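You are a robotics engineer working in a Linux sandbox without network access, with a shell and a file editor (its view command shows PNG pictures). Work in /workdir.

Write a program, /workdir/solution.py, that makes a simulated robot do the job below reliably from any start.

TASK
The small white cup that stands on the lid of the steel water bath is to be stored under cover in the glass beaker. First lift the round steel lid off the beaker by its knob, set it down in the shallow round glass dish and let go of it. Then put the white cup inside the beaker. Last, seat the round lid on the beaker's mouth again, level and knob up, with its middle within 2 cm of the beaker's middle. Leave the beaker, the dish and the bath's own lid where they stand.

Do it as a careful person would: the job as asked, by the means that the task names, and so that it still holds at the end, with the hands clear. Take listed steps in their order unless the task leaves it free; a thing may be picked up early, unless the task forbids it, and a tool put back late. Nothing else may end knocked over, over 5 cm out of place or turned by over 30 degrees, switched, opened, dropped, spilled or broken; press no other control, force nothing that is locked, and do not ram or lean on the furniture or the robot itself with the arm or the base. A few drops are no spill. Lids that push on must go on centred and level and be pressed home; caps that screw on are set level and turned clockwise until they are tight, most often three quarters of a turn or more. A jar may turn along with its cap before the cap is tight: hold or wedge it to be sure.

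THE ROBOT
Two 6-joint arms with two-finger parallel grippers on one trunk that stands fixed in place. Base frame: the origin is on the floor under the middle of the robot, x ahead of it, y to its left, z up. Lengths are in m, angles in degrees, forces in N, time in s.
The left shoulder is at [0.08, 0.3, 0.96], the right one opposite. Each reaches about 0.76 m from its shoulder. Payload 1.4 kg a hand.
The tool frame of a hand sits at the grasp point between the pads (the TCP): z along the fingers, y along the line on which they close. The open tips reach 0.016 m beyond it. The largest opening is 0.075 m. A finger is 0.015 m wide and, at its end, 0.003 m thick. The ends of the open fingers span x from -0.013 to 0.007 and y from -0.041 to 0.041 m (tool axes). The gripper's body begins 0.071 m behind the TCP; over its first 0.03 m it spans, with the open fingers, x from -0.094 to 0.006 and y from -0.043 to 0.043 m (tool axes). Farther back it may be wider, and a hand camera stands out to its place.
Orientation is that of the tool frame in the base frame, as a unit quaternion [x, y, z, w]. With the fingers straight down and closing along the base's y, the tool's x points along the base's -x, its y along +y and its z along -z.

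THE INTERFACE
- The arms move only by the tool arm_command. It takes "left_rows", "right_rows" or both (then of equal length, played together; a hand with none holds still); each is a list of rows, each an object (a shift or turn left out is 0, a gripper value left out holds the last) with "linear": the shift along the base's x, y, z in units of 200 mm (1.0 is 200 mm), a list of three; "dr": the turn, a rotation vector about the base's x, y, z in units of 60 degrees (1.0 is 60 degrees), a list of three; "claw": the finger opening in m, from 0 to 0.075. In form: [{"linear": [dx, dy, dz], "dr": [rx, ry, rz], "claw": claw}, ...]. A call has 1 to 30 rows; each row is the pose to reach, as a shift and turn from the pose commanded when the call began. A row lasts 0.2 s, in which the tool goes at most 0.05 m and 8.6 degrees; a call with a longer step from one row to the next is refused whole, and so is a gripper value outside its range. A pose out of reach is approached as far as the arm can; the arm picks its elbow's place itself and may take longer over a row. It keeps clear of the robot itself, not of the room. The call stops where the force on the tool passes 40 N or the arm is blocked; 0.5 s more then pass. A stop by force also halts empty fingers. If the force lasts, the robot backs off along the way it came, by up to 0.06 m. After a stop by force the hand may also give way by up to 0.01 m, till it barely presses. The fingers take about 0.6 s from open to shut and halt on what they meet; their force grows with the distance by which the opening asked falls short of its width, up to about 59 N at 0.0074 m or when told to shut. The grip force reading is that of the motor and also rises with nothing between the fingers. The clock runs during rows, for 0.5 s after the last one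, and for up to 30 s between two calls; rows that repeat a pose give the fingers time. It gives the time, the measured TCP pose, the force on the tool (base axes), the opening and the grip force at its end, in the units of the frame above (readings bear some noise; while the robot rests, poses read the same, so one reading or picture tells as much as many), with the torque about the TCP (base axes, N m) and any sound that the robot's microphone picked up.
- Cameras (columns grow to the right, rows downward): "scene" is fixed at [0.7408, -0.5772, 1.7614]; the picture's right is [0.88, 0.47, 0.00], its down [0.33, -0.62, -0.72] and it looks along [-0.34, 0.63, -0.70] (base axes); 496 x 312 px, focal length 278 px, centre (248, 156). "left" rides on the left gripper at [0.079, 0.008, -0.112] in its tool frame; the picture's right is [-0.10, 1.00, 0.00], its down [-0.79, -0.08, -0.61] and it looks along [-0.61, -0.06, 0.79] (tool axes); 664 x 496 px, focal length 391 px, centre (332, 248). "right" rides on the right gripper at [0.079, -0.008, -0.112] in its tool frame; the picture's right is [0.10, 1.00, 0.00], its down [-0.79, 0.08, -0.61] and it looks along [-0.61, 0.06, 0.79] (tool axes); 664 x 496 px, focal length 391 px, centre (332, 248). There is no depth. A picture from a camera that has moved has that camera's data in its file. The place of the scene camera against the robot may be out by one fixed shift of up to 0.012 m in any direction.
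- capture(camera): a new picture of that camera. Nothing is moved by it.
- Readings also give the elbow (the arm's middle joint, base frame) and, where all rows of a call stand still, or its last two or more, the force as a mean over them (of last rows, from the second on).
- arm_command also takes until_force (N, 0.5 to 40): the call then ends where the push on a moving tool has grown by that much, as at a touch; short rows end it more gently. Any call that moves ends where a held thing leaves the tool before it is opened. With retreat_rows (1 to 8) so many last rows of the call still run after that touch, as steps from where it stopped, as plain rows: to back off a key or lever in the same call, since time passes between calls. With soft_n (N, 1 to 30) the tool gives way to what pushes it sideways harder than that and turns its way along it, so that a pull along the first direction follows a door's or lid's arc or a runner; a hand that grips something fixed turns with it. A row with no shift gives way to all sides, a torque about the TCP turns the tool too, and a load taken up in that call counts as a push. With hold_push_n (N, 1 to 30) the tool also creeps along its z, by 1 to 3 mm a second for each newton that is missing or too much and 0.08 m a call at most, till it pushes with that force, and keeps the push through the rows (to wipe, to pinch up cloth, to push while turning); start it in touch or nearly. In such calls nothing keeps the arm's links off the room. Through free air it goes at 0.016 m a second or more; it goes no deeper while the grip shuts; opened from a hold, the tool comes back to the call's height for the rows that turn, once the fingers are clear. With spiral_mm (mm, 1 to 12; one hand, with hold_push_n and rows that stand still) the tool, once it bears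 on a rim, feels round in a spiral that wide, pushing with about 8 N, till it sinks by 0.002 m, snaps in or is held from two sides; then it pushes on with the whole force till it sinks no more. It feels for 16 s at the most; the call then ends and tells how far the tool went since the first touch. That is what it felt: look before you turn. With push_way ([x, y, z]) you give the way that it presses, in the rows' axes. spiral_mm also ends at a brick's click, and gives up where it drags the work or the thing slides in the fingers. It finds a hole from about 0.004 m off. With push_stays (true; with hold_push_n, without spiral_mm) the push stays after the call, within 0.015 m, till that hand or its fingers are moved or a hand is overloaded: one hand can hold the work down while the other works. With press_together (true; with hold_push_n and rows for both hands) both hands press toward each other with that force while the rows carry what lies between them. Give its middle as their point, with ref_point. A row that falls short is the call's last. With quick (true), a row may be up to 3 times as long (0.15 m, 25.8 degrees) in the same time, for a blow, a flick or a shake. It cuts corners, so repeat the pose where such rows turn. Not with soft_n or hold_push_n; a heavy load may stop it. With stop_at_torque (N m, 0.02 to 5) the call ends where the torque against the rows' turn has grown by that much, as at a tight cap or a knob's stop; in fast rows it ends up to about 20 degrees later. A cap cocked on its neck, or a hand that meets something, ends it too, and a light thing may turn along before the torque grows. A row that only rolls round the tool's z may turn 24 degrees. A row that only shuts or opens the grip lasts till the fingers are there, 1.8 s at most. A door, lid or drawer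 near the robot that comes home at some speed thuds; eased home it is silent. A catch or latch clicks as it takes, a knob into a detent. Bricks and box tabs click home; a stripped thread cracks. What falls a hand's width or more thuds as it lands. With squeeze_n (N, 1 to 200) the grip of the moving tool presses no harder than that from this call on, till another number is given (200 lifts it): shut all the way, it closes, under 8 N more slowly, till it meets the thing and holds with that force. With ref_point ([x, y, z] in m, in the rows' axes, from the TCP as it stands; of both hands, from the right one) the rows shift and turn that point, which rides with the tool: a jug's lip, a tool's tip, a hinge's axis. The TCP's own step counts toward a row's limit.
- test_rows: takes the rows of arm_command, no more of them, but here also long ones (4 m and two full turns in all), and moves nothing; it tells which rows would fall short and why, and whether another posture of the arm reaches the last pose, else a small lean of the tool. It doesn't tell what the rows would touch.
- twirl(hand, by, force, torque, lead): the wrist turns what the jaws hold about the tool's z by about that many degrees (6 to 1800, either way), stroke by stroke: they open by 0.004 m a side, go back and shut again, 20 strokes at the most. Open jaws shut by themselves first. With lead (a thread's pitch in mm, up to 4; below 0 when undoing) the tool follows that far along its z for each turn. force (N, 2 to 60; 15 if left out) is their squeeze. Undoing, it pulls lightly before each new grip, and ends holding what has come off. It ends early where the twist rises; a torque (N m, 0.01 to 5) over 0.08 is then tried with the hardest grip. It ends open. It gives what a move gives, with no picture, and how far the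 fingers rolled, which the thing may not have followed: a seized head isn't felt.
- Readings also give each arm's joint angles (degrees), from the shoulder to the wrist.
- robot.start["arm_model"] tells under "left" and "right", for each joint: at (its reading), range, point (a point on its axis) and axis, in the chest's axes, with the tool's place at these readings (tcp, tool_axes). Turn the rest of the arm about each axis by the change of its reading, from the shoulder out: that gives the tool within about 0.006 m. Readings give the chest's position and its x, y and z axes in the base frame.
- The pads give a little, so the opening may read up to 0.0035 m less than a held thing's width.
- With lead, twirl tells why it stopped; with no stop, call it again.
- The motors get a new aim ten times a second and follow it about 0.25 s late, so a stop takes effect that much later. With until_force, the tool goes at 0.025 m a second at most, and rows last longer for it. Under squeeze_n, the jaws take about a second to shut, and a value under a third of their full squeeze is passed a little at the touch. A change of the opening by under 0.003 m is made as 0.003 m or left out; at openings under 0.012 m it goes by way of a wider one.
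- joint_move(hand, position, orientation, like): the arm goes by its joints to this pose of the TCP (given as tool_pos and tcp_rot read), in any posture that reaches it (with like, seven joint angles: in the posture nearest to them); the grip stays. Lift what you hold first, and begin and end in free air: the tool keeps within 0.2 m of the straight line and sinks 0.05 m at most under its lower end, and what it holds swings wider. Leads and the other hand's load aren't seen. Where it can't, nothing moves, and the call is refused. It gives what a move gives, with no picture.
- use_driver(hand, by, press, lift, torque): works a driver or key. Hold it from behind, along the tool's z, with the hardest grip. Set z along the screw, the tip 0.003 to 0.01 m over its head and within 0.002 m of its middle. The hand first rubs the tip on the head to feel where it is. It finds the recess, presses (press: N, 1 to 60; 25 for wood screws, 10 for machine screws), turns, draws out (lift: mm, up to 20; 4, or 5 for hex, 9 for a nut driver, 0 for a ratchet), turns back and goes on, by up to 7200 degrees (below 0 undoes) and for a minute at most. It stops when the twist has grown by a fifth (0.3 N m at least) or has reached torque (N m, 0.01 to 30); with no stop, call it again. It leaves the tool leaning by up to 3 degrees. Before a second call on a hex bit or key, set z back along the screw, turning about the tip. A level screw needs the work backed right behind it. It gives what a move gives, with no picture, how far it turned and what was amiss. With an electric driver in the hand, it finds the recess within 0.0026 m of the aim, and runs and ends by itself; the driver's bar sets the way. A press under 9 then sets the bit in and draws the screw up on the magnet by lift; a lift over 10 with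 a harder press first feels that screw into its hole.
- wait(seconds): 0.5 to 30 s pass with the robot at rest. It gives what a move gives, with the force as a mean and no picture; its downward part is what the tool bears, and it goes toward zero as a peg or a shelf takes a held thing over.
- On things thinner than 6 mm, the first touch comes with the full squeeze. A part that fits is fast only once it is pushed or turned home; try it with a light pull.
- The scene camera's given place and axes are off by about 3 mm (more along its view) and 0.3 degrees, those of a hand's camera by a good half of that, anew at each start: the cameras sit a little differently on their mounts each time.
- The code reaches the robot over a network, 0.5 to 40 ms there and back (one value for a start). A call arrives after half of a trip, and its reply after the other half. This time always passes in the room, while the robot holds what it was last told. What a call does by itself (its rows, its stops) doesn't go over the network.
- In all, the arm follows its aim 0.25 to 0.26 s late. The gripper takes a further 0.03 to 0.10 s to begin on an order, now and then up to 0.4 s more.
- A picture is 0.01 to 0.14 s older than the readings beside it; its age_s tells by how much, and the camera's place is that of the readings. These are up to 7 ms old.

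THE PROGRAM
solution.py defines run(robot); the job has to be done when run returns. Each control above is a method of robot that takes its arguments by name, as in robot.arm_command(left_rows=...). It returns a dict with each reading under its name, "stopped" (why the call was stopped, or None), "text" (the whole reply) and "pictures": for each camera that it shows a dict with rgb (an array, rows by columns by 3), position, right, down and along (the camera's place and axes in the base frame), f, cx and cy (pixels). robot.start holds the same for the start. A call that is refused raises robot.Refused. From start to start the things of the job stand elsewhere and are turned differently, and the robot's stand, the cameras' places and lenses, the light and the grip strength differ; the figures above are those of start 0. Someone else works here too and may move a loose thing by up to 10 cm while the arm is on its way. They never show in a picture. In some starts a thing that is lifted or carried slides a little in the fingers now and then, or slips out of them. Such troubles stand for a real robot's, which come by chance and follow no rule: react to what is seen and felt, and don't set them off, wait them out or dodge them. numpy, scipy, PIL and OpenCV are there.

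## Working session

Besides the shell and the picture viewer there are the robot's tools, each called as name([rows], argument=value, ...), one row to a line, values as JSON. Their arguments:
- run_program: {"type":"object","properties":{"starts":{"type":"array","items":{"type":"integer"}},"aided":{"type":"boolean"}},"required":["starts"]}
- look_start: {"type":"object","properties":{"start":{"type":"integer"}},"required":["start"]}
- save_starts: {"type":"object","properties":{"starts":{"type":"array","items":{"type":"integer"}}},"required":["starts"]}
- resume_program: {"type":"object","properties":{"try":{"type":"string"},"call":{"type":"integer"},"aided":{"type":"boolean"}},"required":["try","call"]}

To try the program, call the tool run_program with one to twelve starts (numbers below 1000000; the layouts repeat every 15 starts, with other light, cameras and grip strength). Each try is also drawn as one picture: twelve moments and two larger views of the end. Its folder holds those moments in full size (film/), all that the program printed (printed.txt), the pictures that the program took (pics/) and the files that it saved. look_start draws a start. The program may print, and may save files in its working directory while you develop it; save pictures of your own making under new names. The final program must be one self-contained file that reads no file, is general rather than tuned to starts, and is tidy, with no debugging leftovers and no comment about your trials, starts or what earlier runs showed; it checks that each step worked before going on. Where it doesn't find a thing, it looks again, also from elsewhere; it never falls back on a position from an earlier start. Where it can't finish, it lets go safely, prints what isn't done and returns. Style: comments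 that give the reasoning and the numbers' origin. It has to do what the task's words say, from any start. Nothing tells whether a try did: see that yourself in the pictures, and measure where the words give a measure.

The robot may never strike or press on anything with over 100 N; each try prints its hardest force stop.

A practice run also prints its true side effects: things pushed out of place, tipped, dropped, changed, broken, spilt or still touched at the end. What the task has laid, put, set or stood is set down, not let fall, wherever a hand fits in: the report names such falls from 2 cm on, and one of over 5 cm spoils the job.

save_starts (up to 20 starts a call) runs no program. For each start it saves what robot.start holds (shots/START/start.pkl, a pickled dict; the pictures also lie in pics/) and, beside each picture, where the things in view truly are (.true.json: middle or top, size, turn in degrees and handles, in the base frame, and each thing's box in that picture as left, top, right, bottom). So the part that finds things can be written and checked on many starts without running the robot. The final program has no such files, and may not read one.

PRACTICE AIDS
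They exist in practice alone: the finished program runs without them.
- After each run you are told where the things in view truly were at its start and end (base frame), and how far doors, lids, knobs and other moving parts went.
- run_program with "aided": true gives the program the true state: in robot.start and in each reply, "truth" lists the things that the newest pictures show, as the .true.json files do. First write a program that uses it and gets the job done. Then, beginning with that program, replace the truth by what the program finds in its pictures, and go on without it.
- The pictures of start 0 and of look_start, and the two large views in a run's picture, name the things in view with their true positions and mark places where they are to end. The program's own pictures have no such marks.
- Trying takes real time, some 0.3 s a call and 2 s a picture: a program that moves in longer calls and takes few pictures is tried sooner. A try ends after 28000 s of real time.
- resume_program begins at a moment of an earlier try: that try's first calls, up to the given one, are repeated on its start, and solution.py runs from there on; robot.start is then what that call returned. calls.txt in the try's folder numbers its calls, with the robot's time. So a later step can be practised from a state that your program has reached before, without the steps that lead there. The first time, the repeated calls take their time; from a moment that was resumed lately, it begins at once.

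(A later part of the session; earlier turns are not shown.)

View /workdir/dev/a.png

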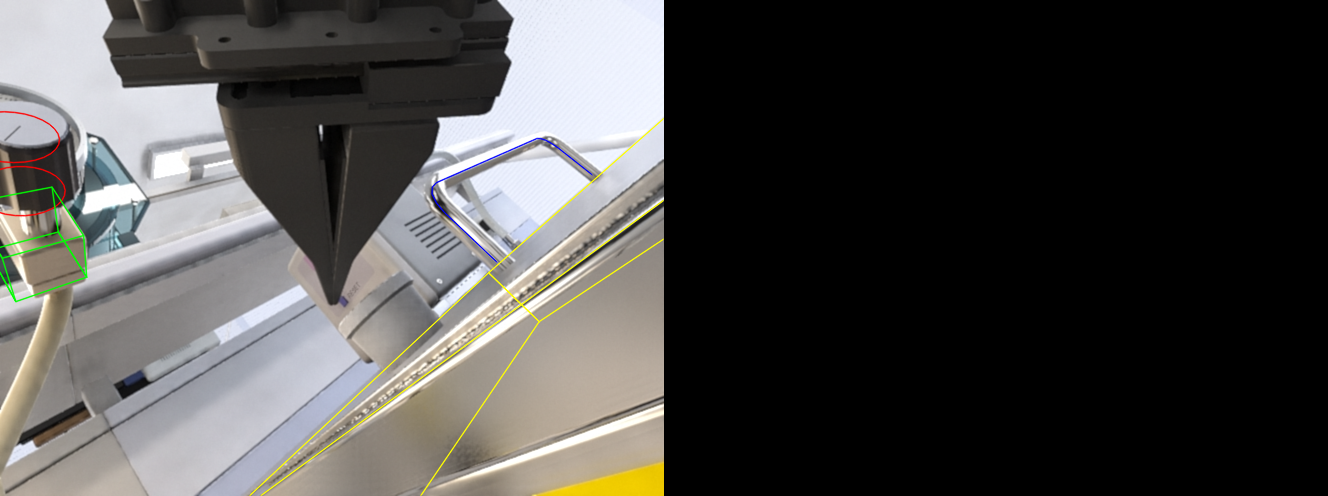

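```bash
cd /workdir && cat build.sh && wc -l src/*.py && cat src/a_head.py src/b_vision.py
```

```text
#!/bin/sh
# build.sh [final]
cd /workdir; cat src/a_head.py src/b_vision.py src/c_arm.py src/c_plan.py src/d_job.py > dev/core.py
if [ "$1" = final ]; then cp dev/core.py solution.py; else cat dev/core.py dev/wrap.py > solution.py; fi
python -c "import ast;ast.parse(open('/workdir/solution.py').read())"
   84 src/a_head.py
  212 src/b_vision.py
  198 src/c_arm.py
  131 src/c_plan.py
  222 src/d_job.py
  847 total
"""Stores the white cup under cover in the glass beaker."""

from collections import namedtuple

import cv2
import numpy as np
from scipy.spatial.transform import Rotation

UP = np.array([0.0, 0.0, 1.0])

BENCH = 0.900
BATH_TOP = 1.187
BEAKER_RIM = BENCH + 0.095
DISH_RIM = BENCH + 0.014
GLASS_FLOOR = BENCH + 0.003
BEAKER_BORE = 0.0315
CUP_HEIGHT, CUP_RADIUS = 0.021, 0.015
KNOB_HEIGHT = 0.022
HANDLE_RADIUS = 0.004
HANDLE_ROD = np.array([[0, 0, z] for z in (4, 9, 14, 19, 24, 28.5)] + [[0, -1, 33], [0, -3.5, 37], [0, -7.5, 39.5]]
                      + [[0, -y, 40.5] for y in range(12, 74, 8)]) / 1000
HANDLE_ROD = np.vstack([HANDLE_ROD, HANDLE_ROD[::-1] * [1, -1, 1] - [0, 0.148, 0]])
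TIP_HOLD = np.array([0.006, 0.0, 0.0163])
PORCH = np.array([-0.08, 0.0, 0.02])

FINGER = np.array([[6.9, 14.8, -30.0], [6.5, 7.5, -11.7], [6.2, 2.7, 16.3],
                   [5.4, 0.1, 16.3], [-7.6, 0.0, 14.6], [-33.7, 0.9, -18.0]]) / 1000
FINGER_ROOT = np.array([[7.0, 27.0, -54.0], [-56.0, 1.0, -46.0]]) / 1000


class Trouble(Exception):
    """A step did not work out; it may be tried again."""


def turn(vector):
    return cv2.Rodrigues(np.asarray(vector, float))[0]


def turn_between(new, old):
    return Rotation.from_matrix(new @ old.T).as_rotvec()


Stance = namedtuple("Stance", "yaw pitch roll", defaults=[0.0])


def attitude(stances):
    angles = np.multiply(stances, [1, -1, 1]) + [0, 180, 0]
    return Rotation.from_euler("ZYZ", angles, degrees=True).as_matrix()


def heading(yaw):
    return np.stack([np.cos(np.radians(yaw)), np.sin(np.radians(yaw)), np.zeros(np.shape(yaw))], -1)


def unit(vectors):
    return vectors / np.linalg.norm(vectors, axis=-1, keepdims=True)


def at_height(point, height):
    return np.array([point[0], point[1], height])


def apart(a, b):
    return np.linalg.norm((a - b)[..., :2], axis=-1)


def grid(*ranges):
    return np.stack(np.meshgrid(*ranges, indexing="ij"), -1).reshape(-1, len(ranges))


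def climb(rate, start, steps):
    pattern = grid(*[[0.0, -1.0, 1.0]] * len(steps)) @ steps
    scale = 1.0
    for _ in range(60):
        trials = start + scale * pattern
        scores = rate(trials)
        best = np.argmax(scores)
        start = trials[best]
        if best == 0:
            scale /= 2
            if scale < 0.1:
                break
    return start, scores[best]


EDGE, RISE, FALL, DARK, LIGHT = range(5)


def arc(radius, height, first, last, kind, count):
    angle = np.radians(first + (last - first) * (np.arange(count) + 0.5) / count)
    cos, sin, zero = np.cos(angle), np.sin(angle), np.zeros(count)
    return np.c_[radius * cos, radius * sin, zero + height, -sin, cos, zero, zero + kind]


def line(start, end, kind, count):
    start, end = np.array(start, float), np.array(end, float)
    points = start + ((np.arange(count) + 0.5) / count)[:, None] * (end - start)
    return np.c_[points, np.tile([*(end - start), kind], (count, 1))]


def flanks(low_radius, low, high_radius, high, kind, count):
    foot, top = np.array([0.1 * low_radius, low_radius, low]), np.array([0.1 * high_radius, high_radius, high])
    return np.vstack([line(foot, top, kind, count), line(top * [1, -1, 1], foot * [1, -1, 1], kind, count)])


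DISH = arc(0.0435, -0.0005, 0, 360, DARK, 56)
BEAKER = np.vstack([arc(0.0352, -0.0016, -105, 105, RISE, 20), arc(0.0336, -0.0008, -105, 105, FALL, 20),
                    arc(0.0344, -0.0008, 105, 255, DARK, 16)])
LID = np.vstack([arc(0.0337, 0.004, 60, 300, EDGE, 28), arc(0.0337, 0.004, -60, 60, LIGHT, 8),
                 arc(0.034, 0.0003, -80, 80, EDGE, 12), arc(0.0268, 0.0077, -100, 100, EDGE, 8),
                 arc(0.0064, 0.0084, -80, 80, EDGE, 4), flanks(0.0046, 0.009, 0.0046, 0.015, EDGE, 3),
                 flanks(0.01, 0.02, 0.01, 0.024, EDGE, 2), arc(0.0092, 0.0252, 110, 250, EDGE, 7),
                 arc(0.0085, 0.0178, -70, 70, EDGE, 5)])
COVERED_BEAKER = np.vstack([LID, BEAKER[:40]])
CUP_FROM_SIDE = np.vstack([arc(0.0138, 0.021, 0, 360, LIGHT, 20), flanks(0.0152, 0.0172, 0.0152, 0.0205, FALL, 3),
                           flanks(0.012, 0.002, 0.0135, 0.016, EDGE, 8), arc(0.012, -0.0004, -75, 75, RISE, 10),
                           arc(0.0152, 0.0173, -75, 75, FALL, 10)])
CUP_FROM_ABOVE = np.vstack([arc(0.0137, 0.021, 0, 360, RISE, 32), arc(0.0146, 0.021, -110, 110, LIGHT, 10),
                            flanks(0.0153, 0.0172, 0.0153, 0.0205, FALL, 2), arc(0.0153, 0.0171, -75, 75, FALL, 6),
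                            flanks(0.0125, 0.002, 0.0144, 0.015, FALL, 6), arc(0.0118, 0.0005, -75, 75, FALL, 8)])


class View:
    def __init__(self, picture, pos, rot, eye, eye_axes, width):
        self.grey = cv2.cvtColor(picture["rgb"], cv2.COLOR_RGB2GRAY)
        self.focal, self.middle = picture["f"], np.array([picture["cx"], picture["cy"]]) - 0.5
        self.pos, self.rot, self.width = pos, rot, width
        self.origin, self.axes = pos + rot @ eye, rot @ eye_axes
        hidden = np.zeros(self.grey.shape, np.uint8)
        for sign in (1, -1):
            corners = np.vstack([FINGER_ROOT[:1], FINGER, FINGER_ROOT[1:]]) + [0, width / 2, 0]
            pixels = self.project(pos + (corners * [1, sign, 1]) @ rot.T)
            cv2.fillPoly(hidden, [pixels.round().astype(np.int32)], 1)
        hidden[int(self.project(pos + rot @ [0.007, 0, -0.05])[1]):] = 1
        self.free = (1 - cv2.dilate(hidden, np.ones((7, 7), np.uint8))).astype(np.float32)
        self.filtered = {}

    def project(self, points):
        local = (points - self.origin) @ self.axes
        return local[..., :2] / np.maximum(local[..., 2:], 1e-3) * self.focal + self.middle

    def rays(self, pixels):
        flat = (pixels - self.middle) / self.focal
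        return np.concatenate([flat, np.ones_like(flat[..., :1])], -1) @ self.axes.T

    def straight_edges(self):
        found = cv2.createLineSegmentDetector().detect(self.grey)[0]
        ends = np.zeros((0, 2, 2)) if found is None else found.reshape(-1, 2, 2).astype(float)
        length = np.linalg.norm(ends[:, 0] - ends[:, 1], axis=1)
        column, row = ends.mean(1).astype(int).T
        keep = (length > 18) & (cv2.erode(self.free, np.ones((15, 15)))[row, column] > 0)
        rays = self.rays(ends[keep])
        return unit(np.cross(rays[:, 0], rays[:, 1])) @ self.rot, np.minimum(length[keep], 120)

    def slopes(self, blur):
        if blur not in self.filtered:
            smooth = cv2.GaussianBlur(self.grey.astype(np.float32), (0, 0), blur)
            first = [cv2.Sobel(smooth, -1, *order, scale=blur / 8) for order in ((1, 0), (0, 1))]
            second = [cv2.Sobel(smooth, -1, *order, scale=blur ** 2 / 4) for order in ((2, 0), (1, 1), (0, 2))]
            self.filtered[blur] = cv2.merge(first + second + [self.free])
        return self.filtered[blur]

    def respond(self, outline, places, frames, blur, faint):
        frames, outline = (frames @ self.axes).astype(np.float32), outline.astype(np.float32)
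        points = outline[:, :3] @ frames + ((places - self.origin) @ self.axes).astype(np.float32)[:, None]
        ways = outline[:, 3:6] @ frames
        depth = np.maximum(points[..., 2], 1e-3)
        x, y = points[..., 0] / depth, points[..., 1] / depth
        nx, ny = y * ways[..., 2] - ways[..., 1], ways[..., 0] - x * ways[..., 2]
        size = np.hypot(nx, ny) + 1e-9
        nx, ny = nx / size, ny / size
        focal, column, row = np.float32([self.focal, *self.middle])
        seen = cv2.remap(self.slopes(blur), x * focal + column, y * focal + row, cv2.INTER_LINEAR)
        gx, gy, gxx, gxy, gyy, free = np.moveaxis(seen, -1, 0)
        across = gx * nx + gy * ny
        bend = gxx * nx * nx + 2 * gxy * nx * ny + gyy * ny * ny
        kind = outline[:, 6].astype(int)
        signal = np.where(kind >= DARK, bend, np.where(kind == EDGE, np.abs(across), across))
        signal = np.where((kind == FALL) | (kind == LIGHT), -signal, signal)
        clutter = np.where(kind >= DARK, np.abs(gxx + gyy - bend) + np.abs(across) / 2, np.abs(gy * nx - gx * ny))
        return (signal - clutter) / (np.abs(signal) + clutter + faint), free

    def facing(self, places, axes):
        axes = np.broadcast_to(axes, places.shape)
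        side = unit(np.cross(axes, self.origin - places))
        return np.stack([np.cross(side, axes), side, axes], 1)

    def match(self, outline, places, axes=UP, blur=1.1, faint=3.0):
        frames, scores = self.facing(places, axes), []
        for first in range(0, len(places), 200):
            value, free = self.respond(outline, places[first:first + 200], frames[first:first + 200], blur, faint)
            scores.append((value * free).sum(1) / np.maximum(free.sum(1), 0.65 * len(outline)))
        return np.concatenate(scores)

    def pixel_steps(self, outline, place):
        ray = place - self.origin
        distance = np.linalg.norm(ray)
        side = unit(np.cross(ray, UP))
        steps = [side, np.cross(ray, side) / distance, ray / np.abs(outline[:, :2]).max()]
        return np.array(steps) * distance / self.focal

    def fit(self, outline, seed, height):
        steps = self.pixel_steps(outline, seed)

        def rate(places):
            return self.match(outline, places) - 0.01 * ((places[:, 2] - height) / 0.004) ** 2

        trials = seed + grid(np.arange(-4, 5), np.arange(-4, 5), np.arange(-3, 4)) @ steps
        return climb(rate, trials[np.argmax(rate(trials))], steps / 2)

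    def best_fit(self, outline, places, height):
        if len(places) == 0:
            return None, 0.0
        scores, pixels, fits = self.match(outline, places, blur=1.8, faint=2.0), self.project(places), []
        for _ in range(5):
            best = np.argmax(scores)
            fits.append(self.fit(outline, places[best], height))
            scores[np.linalg.norm(pixels - pixels[best], axis=1) < 8] = -1
        return max(fits, key=lambda found: found[1])

    def track(self, outline, place, height):
        steps = self.pixel_steps(outline, place)
        span = 0.012 / np.linalg.norm(steps[0])
        across = np.arange(-span, span, 3)
        return self.best_fit(outline, place + grid(across, across, [-1.5, 0, 1.5]) @ steps, height)

    def search(self, outline, height, allowed):
        rows, columns = self.grey.shape
        rays = self.rays(grid(np.arange(0.0, columns, 3), np.arange(-30.0, 0.7 * rows, 3)))
        rays = rays[rays[:, 2] * (height - self.origin[2]) > 1e-6]
        places = self.origin + rays * ((height - self.origin[2]) / rays[:, 2:])
        return self.best_fit(outline, places[allowed(places)], height)

    def hide(self, outline, place, axis):
        pixels = self.project(place + outline[:, :3] @ self.facing(place[None], axis)[0])
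        hull = cv2.convexHull(pixels.round().astype(np.int32))
        cv2.fillPoly(self.free, [hull], 0)
        cv2.polylines(self.free, [hull], True, 0, 7)
        self.filtered = {}

    def bench_edge(self):
        ahead = np.arange(0.5, 0.24, -0.002)
        points = grid(ahead, self.origin[1] + np.linspace(-0.08, 0.08, 33), [BENCH])
        pixels = self.project(points).reshape(len(ahead), -1, 2).astype(np.float32)
        seen = cv2.remap(self.grey, pixels, None, cv2.INTER_LINEAR, borderMode=cv2.BORDER_REPLICATE) + 1.0
        darker = np.flatnonzero(np.quantile(seen[3:] / seen[:-3], 0.7, axis=1) < 0.85)
        if len(darker) == 0:
            raise Trouble("the bench's edge is not in view")
        return ahead[darker[0] + 3]

    def fit_held(self, outline, place, axis, pivot):
        """pivot: height on the thing's axis about which it may have tilted."""
        hinge = place + axis * pivot
        tilts = unit(np.array([np.cross(self.rot[:, 1], axis), self.rot[:, 1]]))

        def unpack(trials):
            axes = unit(axis + trials[:, 3:] @ tilts)
            return trials[:, :3] - axes * pivot, axes

        def rater(blur):
            def rate(trials):
                moved = np.linalg.norm(trials[:, :3] - hinge, axis=1) / 0.006
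                tilted = np.linalg.norm(trials[:, 3:], axis=1) / 0.15
                return self.match(outline, *unpack(trials), blur=blur) - 0.01 * (moved ** 2 + tilted ** 2)
            return rate

        steps = np.diag([0, 0, 0, 1, 1]) / self.focal * 0.14 / np.abs(outline[:, :2]).max()
        steps[:3, :3] = self.pixel_steps(outline, hinge)
        trials = np.r_[hinge, 0, 0] + grid(np.arange(-6, 7, 3), np.arange(-24, 25, 3), np.arange(-3, 4, 1.5),
                                           np.arange(-12, 13, 3), [0]) @ steps
        scores = rater(1.8)(trials)
        fits = [climb(rater(1.1), trials[i], steps) for i in np.argsort(-scores)[:3]]
        best, score = max(fits, key=lambda found: found[1])
        places, axes = unpack(best[None])
        return places[0], axes[0], score


def camera_shift(views):
    def rater(blur):
        def rate(shifts):
            total = 0.0
            for view in views:
                parts = []
                for sign, kind in ((1, RISE), (-1, FALL)):
                    corners = (FINGER + [0, view.width / 2, 0]) * [1, sign, 1]
                    parts += [line(a, b, kind, n) for a, b, n in zip(corners, corners[1:], (6, 12, 2, 6, 8))]
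                frames = np.broadcast_to(view.rot.T, (len(shifts), 3, 3))
                total += view.respond(np.vstack(parts), view.pos - shifts @ view.rot.T, frames, blur, 15.0)[0].mean(1)
            return total / len(views)
        return rate

    trials = grid(*[np.arange(-0.0075, 0.008, 0.0015)] * 3)
    steps = views[0].axes.T @ views[0].rot * [[0.0004], [0.0004], [0.001]]
    rough, _ = climb(rater(2.0), trials[np.argmax(rater(2.0)(trials))], steps)
    return climb(rater(1.0), rough, steps / 2)
```

```bash
cd /workdir && cat src/c_arm.py src/c_plan.py
```

```text
TCP = np.zeros(3)
Load = namedtuple("Load", "thing width foot axis")


class Arm:
    def __init__(self, robot, side):
        self.robot, self.side = robot, side
        start = robot.start
        model = start["arm_model"][side]
        self.real = [i for i, axis in enumerate(model["axis"]) if np.any(axis)]
        chest = np.array(start["chest position"])
        self.zero = np.radians(model["at"])[self.real]
        self.limits = np.radians(model["range"])[self.real]
        self.pivots = np.array(model["point"])[self.real] + chest
        self.axes = unit(np.array(model["axis"])[self.real])
        self.tool_pos = np.array(model["tcp"]) + chest
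        self.tool_rot = Rotation.from_matrix(np.array(model["tool_axes"]).T).as_matrix()
        self.offset, self.anchor, self.slack = np.zeros(6), np.zeros(3), np.zeros(6)
        self.read(start)
        self.home, self.stance, self.load = self.joints, Stance(0, 0), None
        picture = start["pictures"][side]
        self.eye = self.rot.T @ (picture["position"] - self.pos)
        camera = Rotation.from_matrix(np.array([picture[key] for key in ("right", "down", "along")]).T)
        self.eye_axes = self.rot.T @ camera.as_matrix()

    def forward(self, joints):
        rot, shift, pivots, axes = np.eye(3), np.zeros(3), [], []
        for pivot, axis, angle in zip(self.pivots, self.axes, joints - self.zero):
            pivots.append(rot @ pivot + shift)
            axes.append(rot @ axis)
            rot = rot @ turn(axis * angle)
            shift = pivots[-1] - rot @ pivot
        pos = rot @ self.tool_pos + shift
        return pos, rot @ self.tool_rot, np.hstack([np.cross(axes, pos - pivots), axes]).T

    def inverse(self, pos, rot, joints):
        for _ in range(30):
            at, facing, jacobian = self.forward(joints)
            error = np.r_[pos - at, turn_between(rot, facing)]
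            if np.abs(error).max() < 2e-5:
                break
            step = np.linalg.solve(jacobian.T @ jacobian + 1e-5 * np.eye(6), jacobian.T @ error)
            joints = joints + step / max(1.0, np.abs(step).max() / 0.3)
            joints[2] = max(joints[2], np.radians(16))
        return joints

    def pose(self, joints):
        pos, rot, _ = self.forward(joints + self.offset)
        return pos - self.anchor, rot

    def solve(self, pos, rot, joints):
        return self.inverse(pos + self.anchor, rot, joints + self.offset) - self.offset

    def reaches(self, pos, rot, elbow=27):
        joints = self.solve(pos, rot, self.joints)
        margin = np.radians(3)
        return (np.linalg.norm(self.pose(joints)[0] - pos) < 0.001 and joints[2] > np.radians(elbow)
                and np.all((joints > self.limits[:, 0] + margin) & (joints < self.limits[:, 1] - margin)))

    def within_reach(self, pos, rots):
        wrist = pos + self.anchor + rots @ WRIST - self.pivots[0]
        outward, fingers = unit(wrist * [1, 1, 0]), rots[:, :, 2]
        last_link = unit(outward * np.sum(outward * fingers, 1, keepdims=True) + fingers * UP)
        shoulder = 0.02 * outward + (self.pivots[1] - self.pivots[0]) * UP
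        return np.linalg.norm(wrist - 0.074 * last_link - shoulder, axis=1) < 0.512

    def reachable(self, points, stance, hold=TCP):
        for pitch in np.arange(stance.pitch, 86):
            rot = attitude(stance._replace(pitch=pitch))
            if all(self.reaches(point - rot @ hold, rot) for point in points):
                return stance._replace(pitch=pitch)
        raise Trouble("out of the %s arm's reach" % self.side)

    def azimuth(self, point):
        x, y, _ = point - self.pivots[0]
        return np.degrees(np.arctan2(y, x))

    def read(self, reply):
        pos = np.array(reply[self.side + "_tool_pos"])
        rot = Rotation.from_quat(reply[self.side + "_tcp_rot"]).as_matrix()
        self.joints = self.inverse(pos, rot, np.radians(reply[self.side + "_joint angles"])[self.real])
        self.pos, self.rot = self.pose(self.joints)
        self.width = reply[self.side + "_width"]

    def send(self, rows, **options):
        reply = self.robot.arm_command(**{self.side + "_rows": rows}, **options)
        self.read(reply)
        if reply["stopped"]:
            self.slack = np.zeros(6)
        if self.load and self.width < self.load.width / 2:
            lost, self.load = self.load.thing, None
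            lost.place = None
            raise Trouble("the %s slipped out of the fingers" % lost.name)
        if reply["stopped"]:
            raise Trouble("the %s arm stopped: %s" % (self.side, reply["stopped"]))

    def move(self, pos, rot, step=0.035):
        shift, swing = pos - self.pos, turn_between(rot, self.rot)
        count = int(max(1, np.ceil(np.linalg.norm(shift) / step), np.ceil(np.linalg.norm(swing) / np.radians(6))))
        count = min(count, 29)
        from_pos, from_rot, _ = self.forward(self.joints + self.slack)
        joints, rows = self.joints, []
        for share in np.arange(1, count + 1) / count:
            goal = self.solve(self.pos + shift * share, turn(swing * share) @ self.rot, joints)
            stretch = apart(self.pos + shift * share, self.pivots[0])
            play = np.radians([0.14, 1.15 * stretch, 0.25, 0.28, 0.15, 0.2])
            moving = np.abs(goal - joints) > np.radians(0.06) / count
            self.slack = np.where(moving, np.sign(goal - joints) * play, self.slack)
            joints = goal
            to_pos, to_rot, _ = self.forward(joints + self.slack)
            rows.append({"linear": ((to_pos - from_pos) / 0.2).tolist(),
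                         "dr": (np.degrees(turn_between(to_rot, from_rot)) / 60).tolist()})
        self.send(rows + rows[-1:])

    def at(self, hold):
        return self.pos + self.rot @ hold

    def go(self, point, stance=None, hold=TCP, step=0.035):
        self.stance = self.reachable([point], stance or self.stance, hold)
        rot = attitude(self.stance)
        self.move(point - rot @ hold, rot, step)

    def settle(self, point, stance=None, hold=TCP):
        for _ in range(3):
            self.go(point, stance, hold, step=0.01)
            if np.linalg.norm(point - self.at(hold)) < 0.0015:
                break

    def travel(self, point, stance, hold, height):
        if apart(point, self.at(hold)) > 0.04:
            if self.at(hold)[2] < height - 0.005:
                self.go(at_height(self.at(hold), height), None, hold)
            if point[2] < height - 0.005:
                self.go(at_height(point, height), stance, hold)
        self.go(point, stance, hold)

    def grip(self, width, **options):
        self.send([{"claw": float(width)}], **options)

    def seize(self, thing, squeeze, narrowest, widest):
        foot, axis = self.rot.T @ (thing.place - self.pos), self.rot.T @ UP
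        self.grip(0, squeeze_n=squeeze)
        if not narrowest < self.width < widest:
            raise Trouble("the fingers have missed the %s" % thing.name)
        self.load = Load(thing, self.width, foot, axis)

    def release(self, width):
        self.load = None
        self.grip(width)

    def carry(self, point, stance=None, step=0.035):
        self.go(point, stance, self.load.foot, step)

    def look_past_load(self, outline, pivot):
        view, load = self.look(), self.load
        foot, axis, score = view.fit_held(outline, self.at(load.foot), self.rot @ load.axis, pivot)
        if score > 0.25:
            self.load = load = load._replace(foot=self.rot.T @ (foot - self.pos), axis=self.rot.T @ axis)
        view.hide(outline, self.at(load.foot), self.rot @ load.axis)
        return view

    def shoot(self):
        return self.robot.capture(camera=self.side)["pictures"][self.side], self.joints, self.width

    def view(self, shot):
        picture, joints, width = shot
        return View(picture, *self.pose(joints), self.eye, self.eye_axes, width)

    def look(self):
        return self.view(self.shoot())

    def calibrate(self, shots):
        shift, score = camera_shift([self.view(shot) for shot in shots])
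        if score < 0.3:
            raise Trouble("the %s camera does not show its fingers" % self.side)
        self.eye = self.eye + shift
        edges = [(shot[1], *self.view(shot).straight_edges()) for shot in shots]

        def rater(spread):
            def rate(offsets):
                votes = 0.0
                for joints, normals, lengths in edges:
                    _, rot, jacobian = self.forward(joints)
                    turns = [Rotation.from_rotvec(offsets[:, [i]] * jacobian[3:, 3 + i]) for i in range(3)]
                    rots = (turns[0] * turns[1] * turns[2]).as_matrix() @ rot
                    miss = np.abs(rots @ normals.T).min(1)
                    votes += np.exp(-(miss / spread) ** 2 / 2) @ lengths
                return votes
            return rate

        trials = grid(*[np.radians(np.arange(-9.0, 9.5))] * 3)
        best = trials[np.argmax(np.concatenate([rater(0.014)(some) for some in np.array_split(trials, 60)]))]
        best, _ = climb(rater(0.008), best, np.radians(0.5) * np.eye(3))
        self.offset = np.r_[0, 0, 0, best]
        self.anchor = self.forward(self.home + self.offset)[0] - self.forward(self.home)[0]
        self.pos, self.rot = self.pose(self.joints)


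def rod(start, end):
    return np.linspace(start, end, int(np.linalg.norm(np.subtract(end, start)) / 0.007) + 2)


def box_gap(points, low, high):
    beyond = np.maximum(np.float32(low) - points, points - np.float32(high))
    return np.linalg.norm(np.maximum(beyond, 0), axis=-1) + np.minimum(beyond.max(-1), 0)


SECTIONS = np.array([[-62, -90, 27], [-54, -88, 27], [-44, -66, 22], [-30, -46, 14.8], [-12, -29, 7.5],
                     [16.3, -6.5, 2.7]]) / 1000
FINGER_BACK = 0.0066
WRIST = np.array([-0.044, 0.0, -0.166])

BATH_BOX = np.array([[-0.098, -0.36, -0.3], [0.45, 0.071, 0.0]])
FIXTURES = np.vstack([np.c_[HANDLE_ROD, np.full(len(HANDLE_ROD), HANDLE_RADIUS)],
                      rod([0.01, 0.103, 0.101, 0.013], [0.075, 0.103, 0.101, 0.013])[::2],
                      rod([0.045, 0.103, 0.115, 0.013], [0.045, 0.103, 0.22, 0.013])[::2]])
OPEN_PLACE = np.array([0.03, 0.038, 0.0])

Plan = namedtuple("Plan", "stance width hold start way stroke room")


class Planner:
    """Works in the frame of the handle's left foot."""

    WAYS = np.array([[0.09, 0.0], [0.09, 0.02], [0.09, 0.045], [0.09, 0.08], [0.05, 0.05], [0.05, 0.08]])

    def __init__(self, arm, foot, cup):
        self.arm, self.foot, self.cup = arm, foot, cup - foot
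        self.camera = arm.eye - 0.012 * arm.eye_axes[:, 2]
        rim = arc(CUP_RADIUS - 0.002, CUP_HEIGHT - 0.002, 0, 360, EDGE, 14)[:, :3]
        self.cup_rim = np.c_[self.cup + np.vstack([rim, rim * [0.85, 0.85, 0.5]]), np.full(28, 0.002)]

    def gap(self, pos, rots, width, balls):
        local = np.float32((balls[:, :3] - pos[:, None]) @ rots)
        x, y, z = np.moveaxis(local, -1, 0)
        edge, thick = (np.interp(z, SECTIONS[:, 0], SECTIONS[:, i]) for i in (1, 2))
        outward = np.abs(y) - width / 2
        gaps = [np.maximum.reduce([x - FINGER_BACK, 0.75 * (edge - x), -outward, 0.93 * (outward - thick),
                                   z - SECTIONS[-1, 0], -0.071 - z]),
                box_gap(local, [-0.094, -0.043, -0.09], [0.006, 0.043, -0.068]),
                box_gap(local, [-0.02, width / 2 - 0.045, -0.071], [0.006, width / 2, -0.056]),
                box_gap(local, [-0.09, -width / 2, -0.071], [-0.068, 0.045 - width / 2, -0.056]),
                np.maximum(np.hypot(x - WRIST[0], y) - 0.029, z + 0.08),
                np.linalg.norm(local - self.camera, axis=-1) - 0.016,
                np.linalg.norm(balls[:, :3] - (pos + rots @ WRIST + 0.065 * UP)[:, None], axis=-1) - 0.038]
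        return (np.minimum.reduce(gaps) - balls[:, 3]).min(1)

    def room(self, pos, rots, width):
        corners = [[x, side * (width / 2 + thick), z, -0.003] for z, edge, thick in SECTIONS
                   for x in (edge, FINGER_BACK) for side in (1, -1)]
        stalk = np.linspace(np.r_[self.camera, 0.016], np.r_[WRIST[0], 0, -0.13, 0], 5)
        balls = np.vstack([corners, stalk, grid([-0.094, 0.006], [-0.043, 0.043], [-0.09], [0])])
        rooms = []
        for first in range(0, len(pos), 200):
            some = pos[first:first + 200], rots[first:first + 200]
            bath = box_gap(np.float32(some[0][:, None] + balls[:, :3] @ some[1].mT), *BATH_BOX) - balls[:, 3]
            rooms.append(np.minimum(bath.min(1), self.gap(*some, width, FIXTURES)))
        return np.concatenate(rooms)

    def room_along(self, pos, rots, width, shifts):
        return np.min([self.room(pos + share * shifts, rots, width) for share in np.arange(1, 7) / 6], 0)

    def way_in(self, pos, rots, width, stroke):
        back = -unit(rots[:, :, 2] * [1, 1, 0])
        ways = np.array([length * back + rise * UP for length, rise in self.WAYS])
        rooms = []
        for way in ways:
            room = np.minimum(*(self.room_along(start, rots, width, way) for start in (pos, pos + stroke)))
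            room = np.minimum(room, self.room_along(pos + way, rots, width, PORCH))
            for share in (0.1, 0.2, 0.35):
                room = np.minimum(room, self.gap(pos + share * way, rots, width, self.cup_rim) + 0.006)
            sees = (pos + way + rots @ self.arm.eye)[:, 2] > 0.035
            rooms.append(np.where(sees & self.arm.within_reach(self.foot + pos + way, rots), room, -1))
        best = np.argmax(rooms, 0), np.arange(len(pos))
        return ways[best], np.array(rooms)[best]

    def shortlist(self, stances, holds, starts, width, cost):
        rots = attitude(stances)
        pos = self.cup + starts - np.einsum("nij,nj->ni", rots, holds)
        keep = np.flatnonzero(self.arm.within_reach(self.foot + pos, rots))
        room = self.room(pos[keep], rots[keep], width)
        best = np.argsort(cost[keep] - np.minimum(room, 0.012))[:150]
        keep = keep[best]
        return keep, pos[keep], rots[keep], room[best]

    def grip(self):
        stances, width = grid(np.arange(-60, 21, 4), np.arange(56, 93, 2), np.arange(-10, 26, 5)), 0.039
        holds = np.tile(TIP_HOLD, (len(stances), 1))
        starts = 0.005 * heading(stances[:, 0]) + 0.011 * UP
        cost = np.abs(stances - [0, 56, 0]) @ [2e-5, 1e-4, 1e-4]
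        keep, pos, rots, room = self.shortlist(stances, holds, starts, width, cost)
        ways, way_room = self.way_in(pos, rots, width, 0)
        room = np.minimum(room, way_room)
        best = np.argmin(cost[keep] - np.minimum(room, 0.012))
        return Plan(Stance(*stances[keep[best]]), width, TIP_HOLD, starts[keep[best]], ways[best], None, room[best])

    def pushes(self, width, bearing, height):
        stances = grid(np.arange(-60, 26, 5), np.arange(60, 93, 2), [10, 20, 30, 45, 60, 90])
        stances = stances[np.abs(stances[:, 0] - bearing) <= 100]
        along = heading(bearing)
        tips = grid([SECTIONS[-1, 1], FINGER_BACK], [-width / 2 - 0.0027] + [0.0027] * (width == 0), [0.0163])
        holds = tips[np.argmax((along - UP) @ attitude(stances) @ tips.T, 1)]
        starts = 0.002 * heading(stances[:, 0]) - (CUP_RADIUS + 0.005) * along + height * UP
        keep, pos, rots, room = self.shortlist(stances, holds, starts, width, np.zeros(len(stances)))
        room = np.minimum(room, self.gap(pos, rots, width, self.cup_rim) + 0.006)
        lengths = np.arange(0.012, 0.101, 0.004)
        rooms = np.minimum.accumulate([room] + [self.room(pos + s * along, rots, width) for s in lengths])[1:]
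        left = np.linalg.norm((self.cup + (lengths[:, None] - 0.005) * along - OPEN_PLACE) * [0.4, 1, 0], axis=1)
        gain = np.linalg.norm((self.cup - OPEN_PLACE) * [0.4, 1, 0]) - left
        worth = gain[:, None] + 8 * np.minimum(rooms, 0.005) + np.minimum(rooms, 0.01)
        length = np.argmax(worth, 0)
        top = np.argsort(-worth.max(0))[:25]
        strokes = lengths[length[top], None] * along
        ways, way_room = self.way_in(pos[top], rots[top], width, strokes)
        room = np.minimum(rooms[length[top], top], way_room)
        worth = gain[length[top]] + 8 * np.minimum(room, 0.005) + np.minimum(room, 0.01)
        best = np.argmax(worth)
        index = keep[top[best]]
        return worth[best], Plan(Stance(*stances[index]), width, holds[index], starts[index], ways[best],
                                 strokes[best], room[best])

    def plan(self):
        grip = self.grip()
        if grip.room > 0.005:
            return grip
        _, push = max((self.pushes(width, bearing, height) for width in (0.0, 0.075) for bearing in (90, 60, 35)
                       for height in (0.011, 0.016)), key=lambda option: option[0])
        return push if push.room > grip.room else grip
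```

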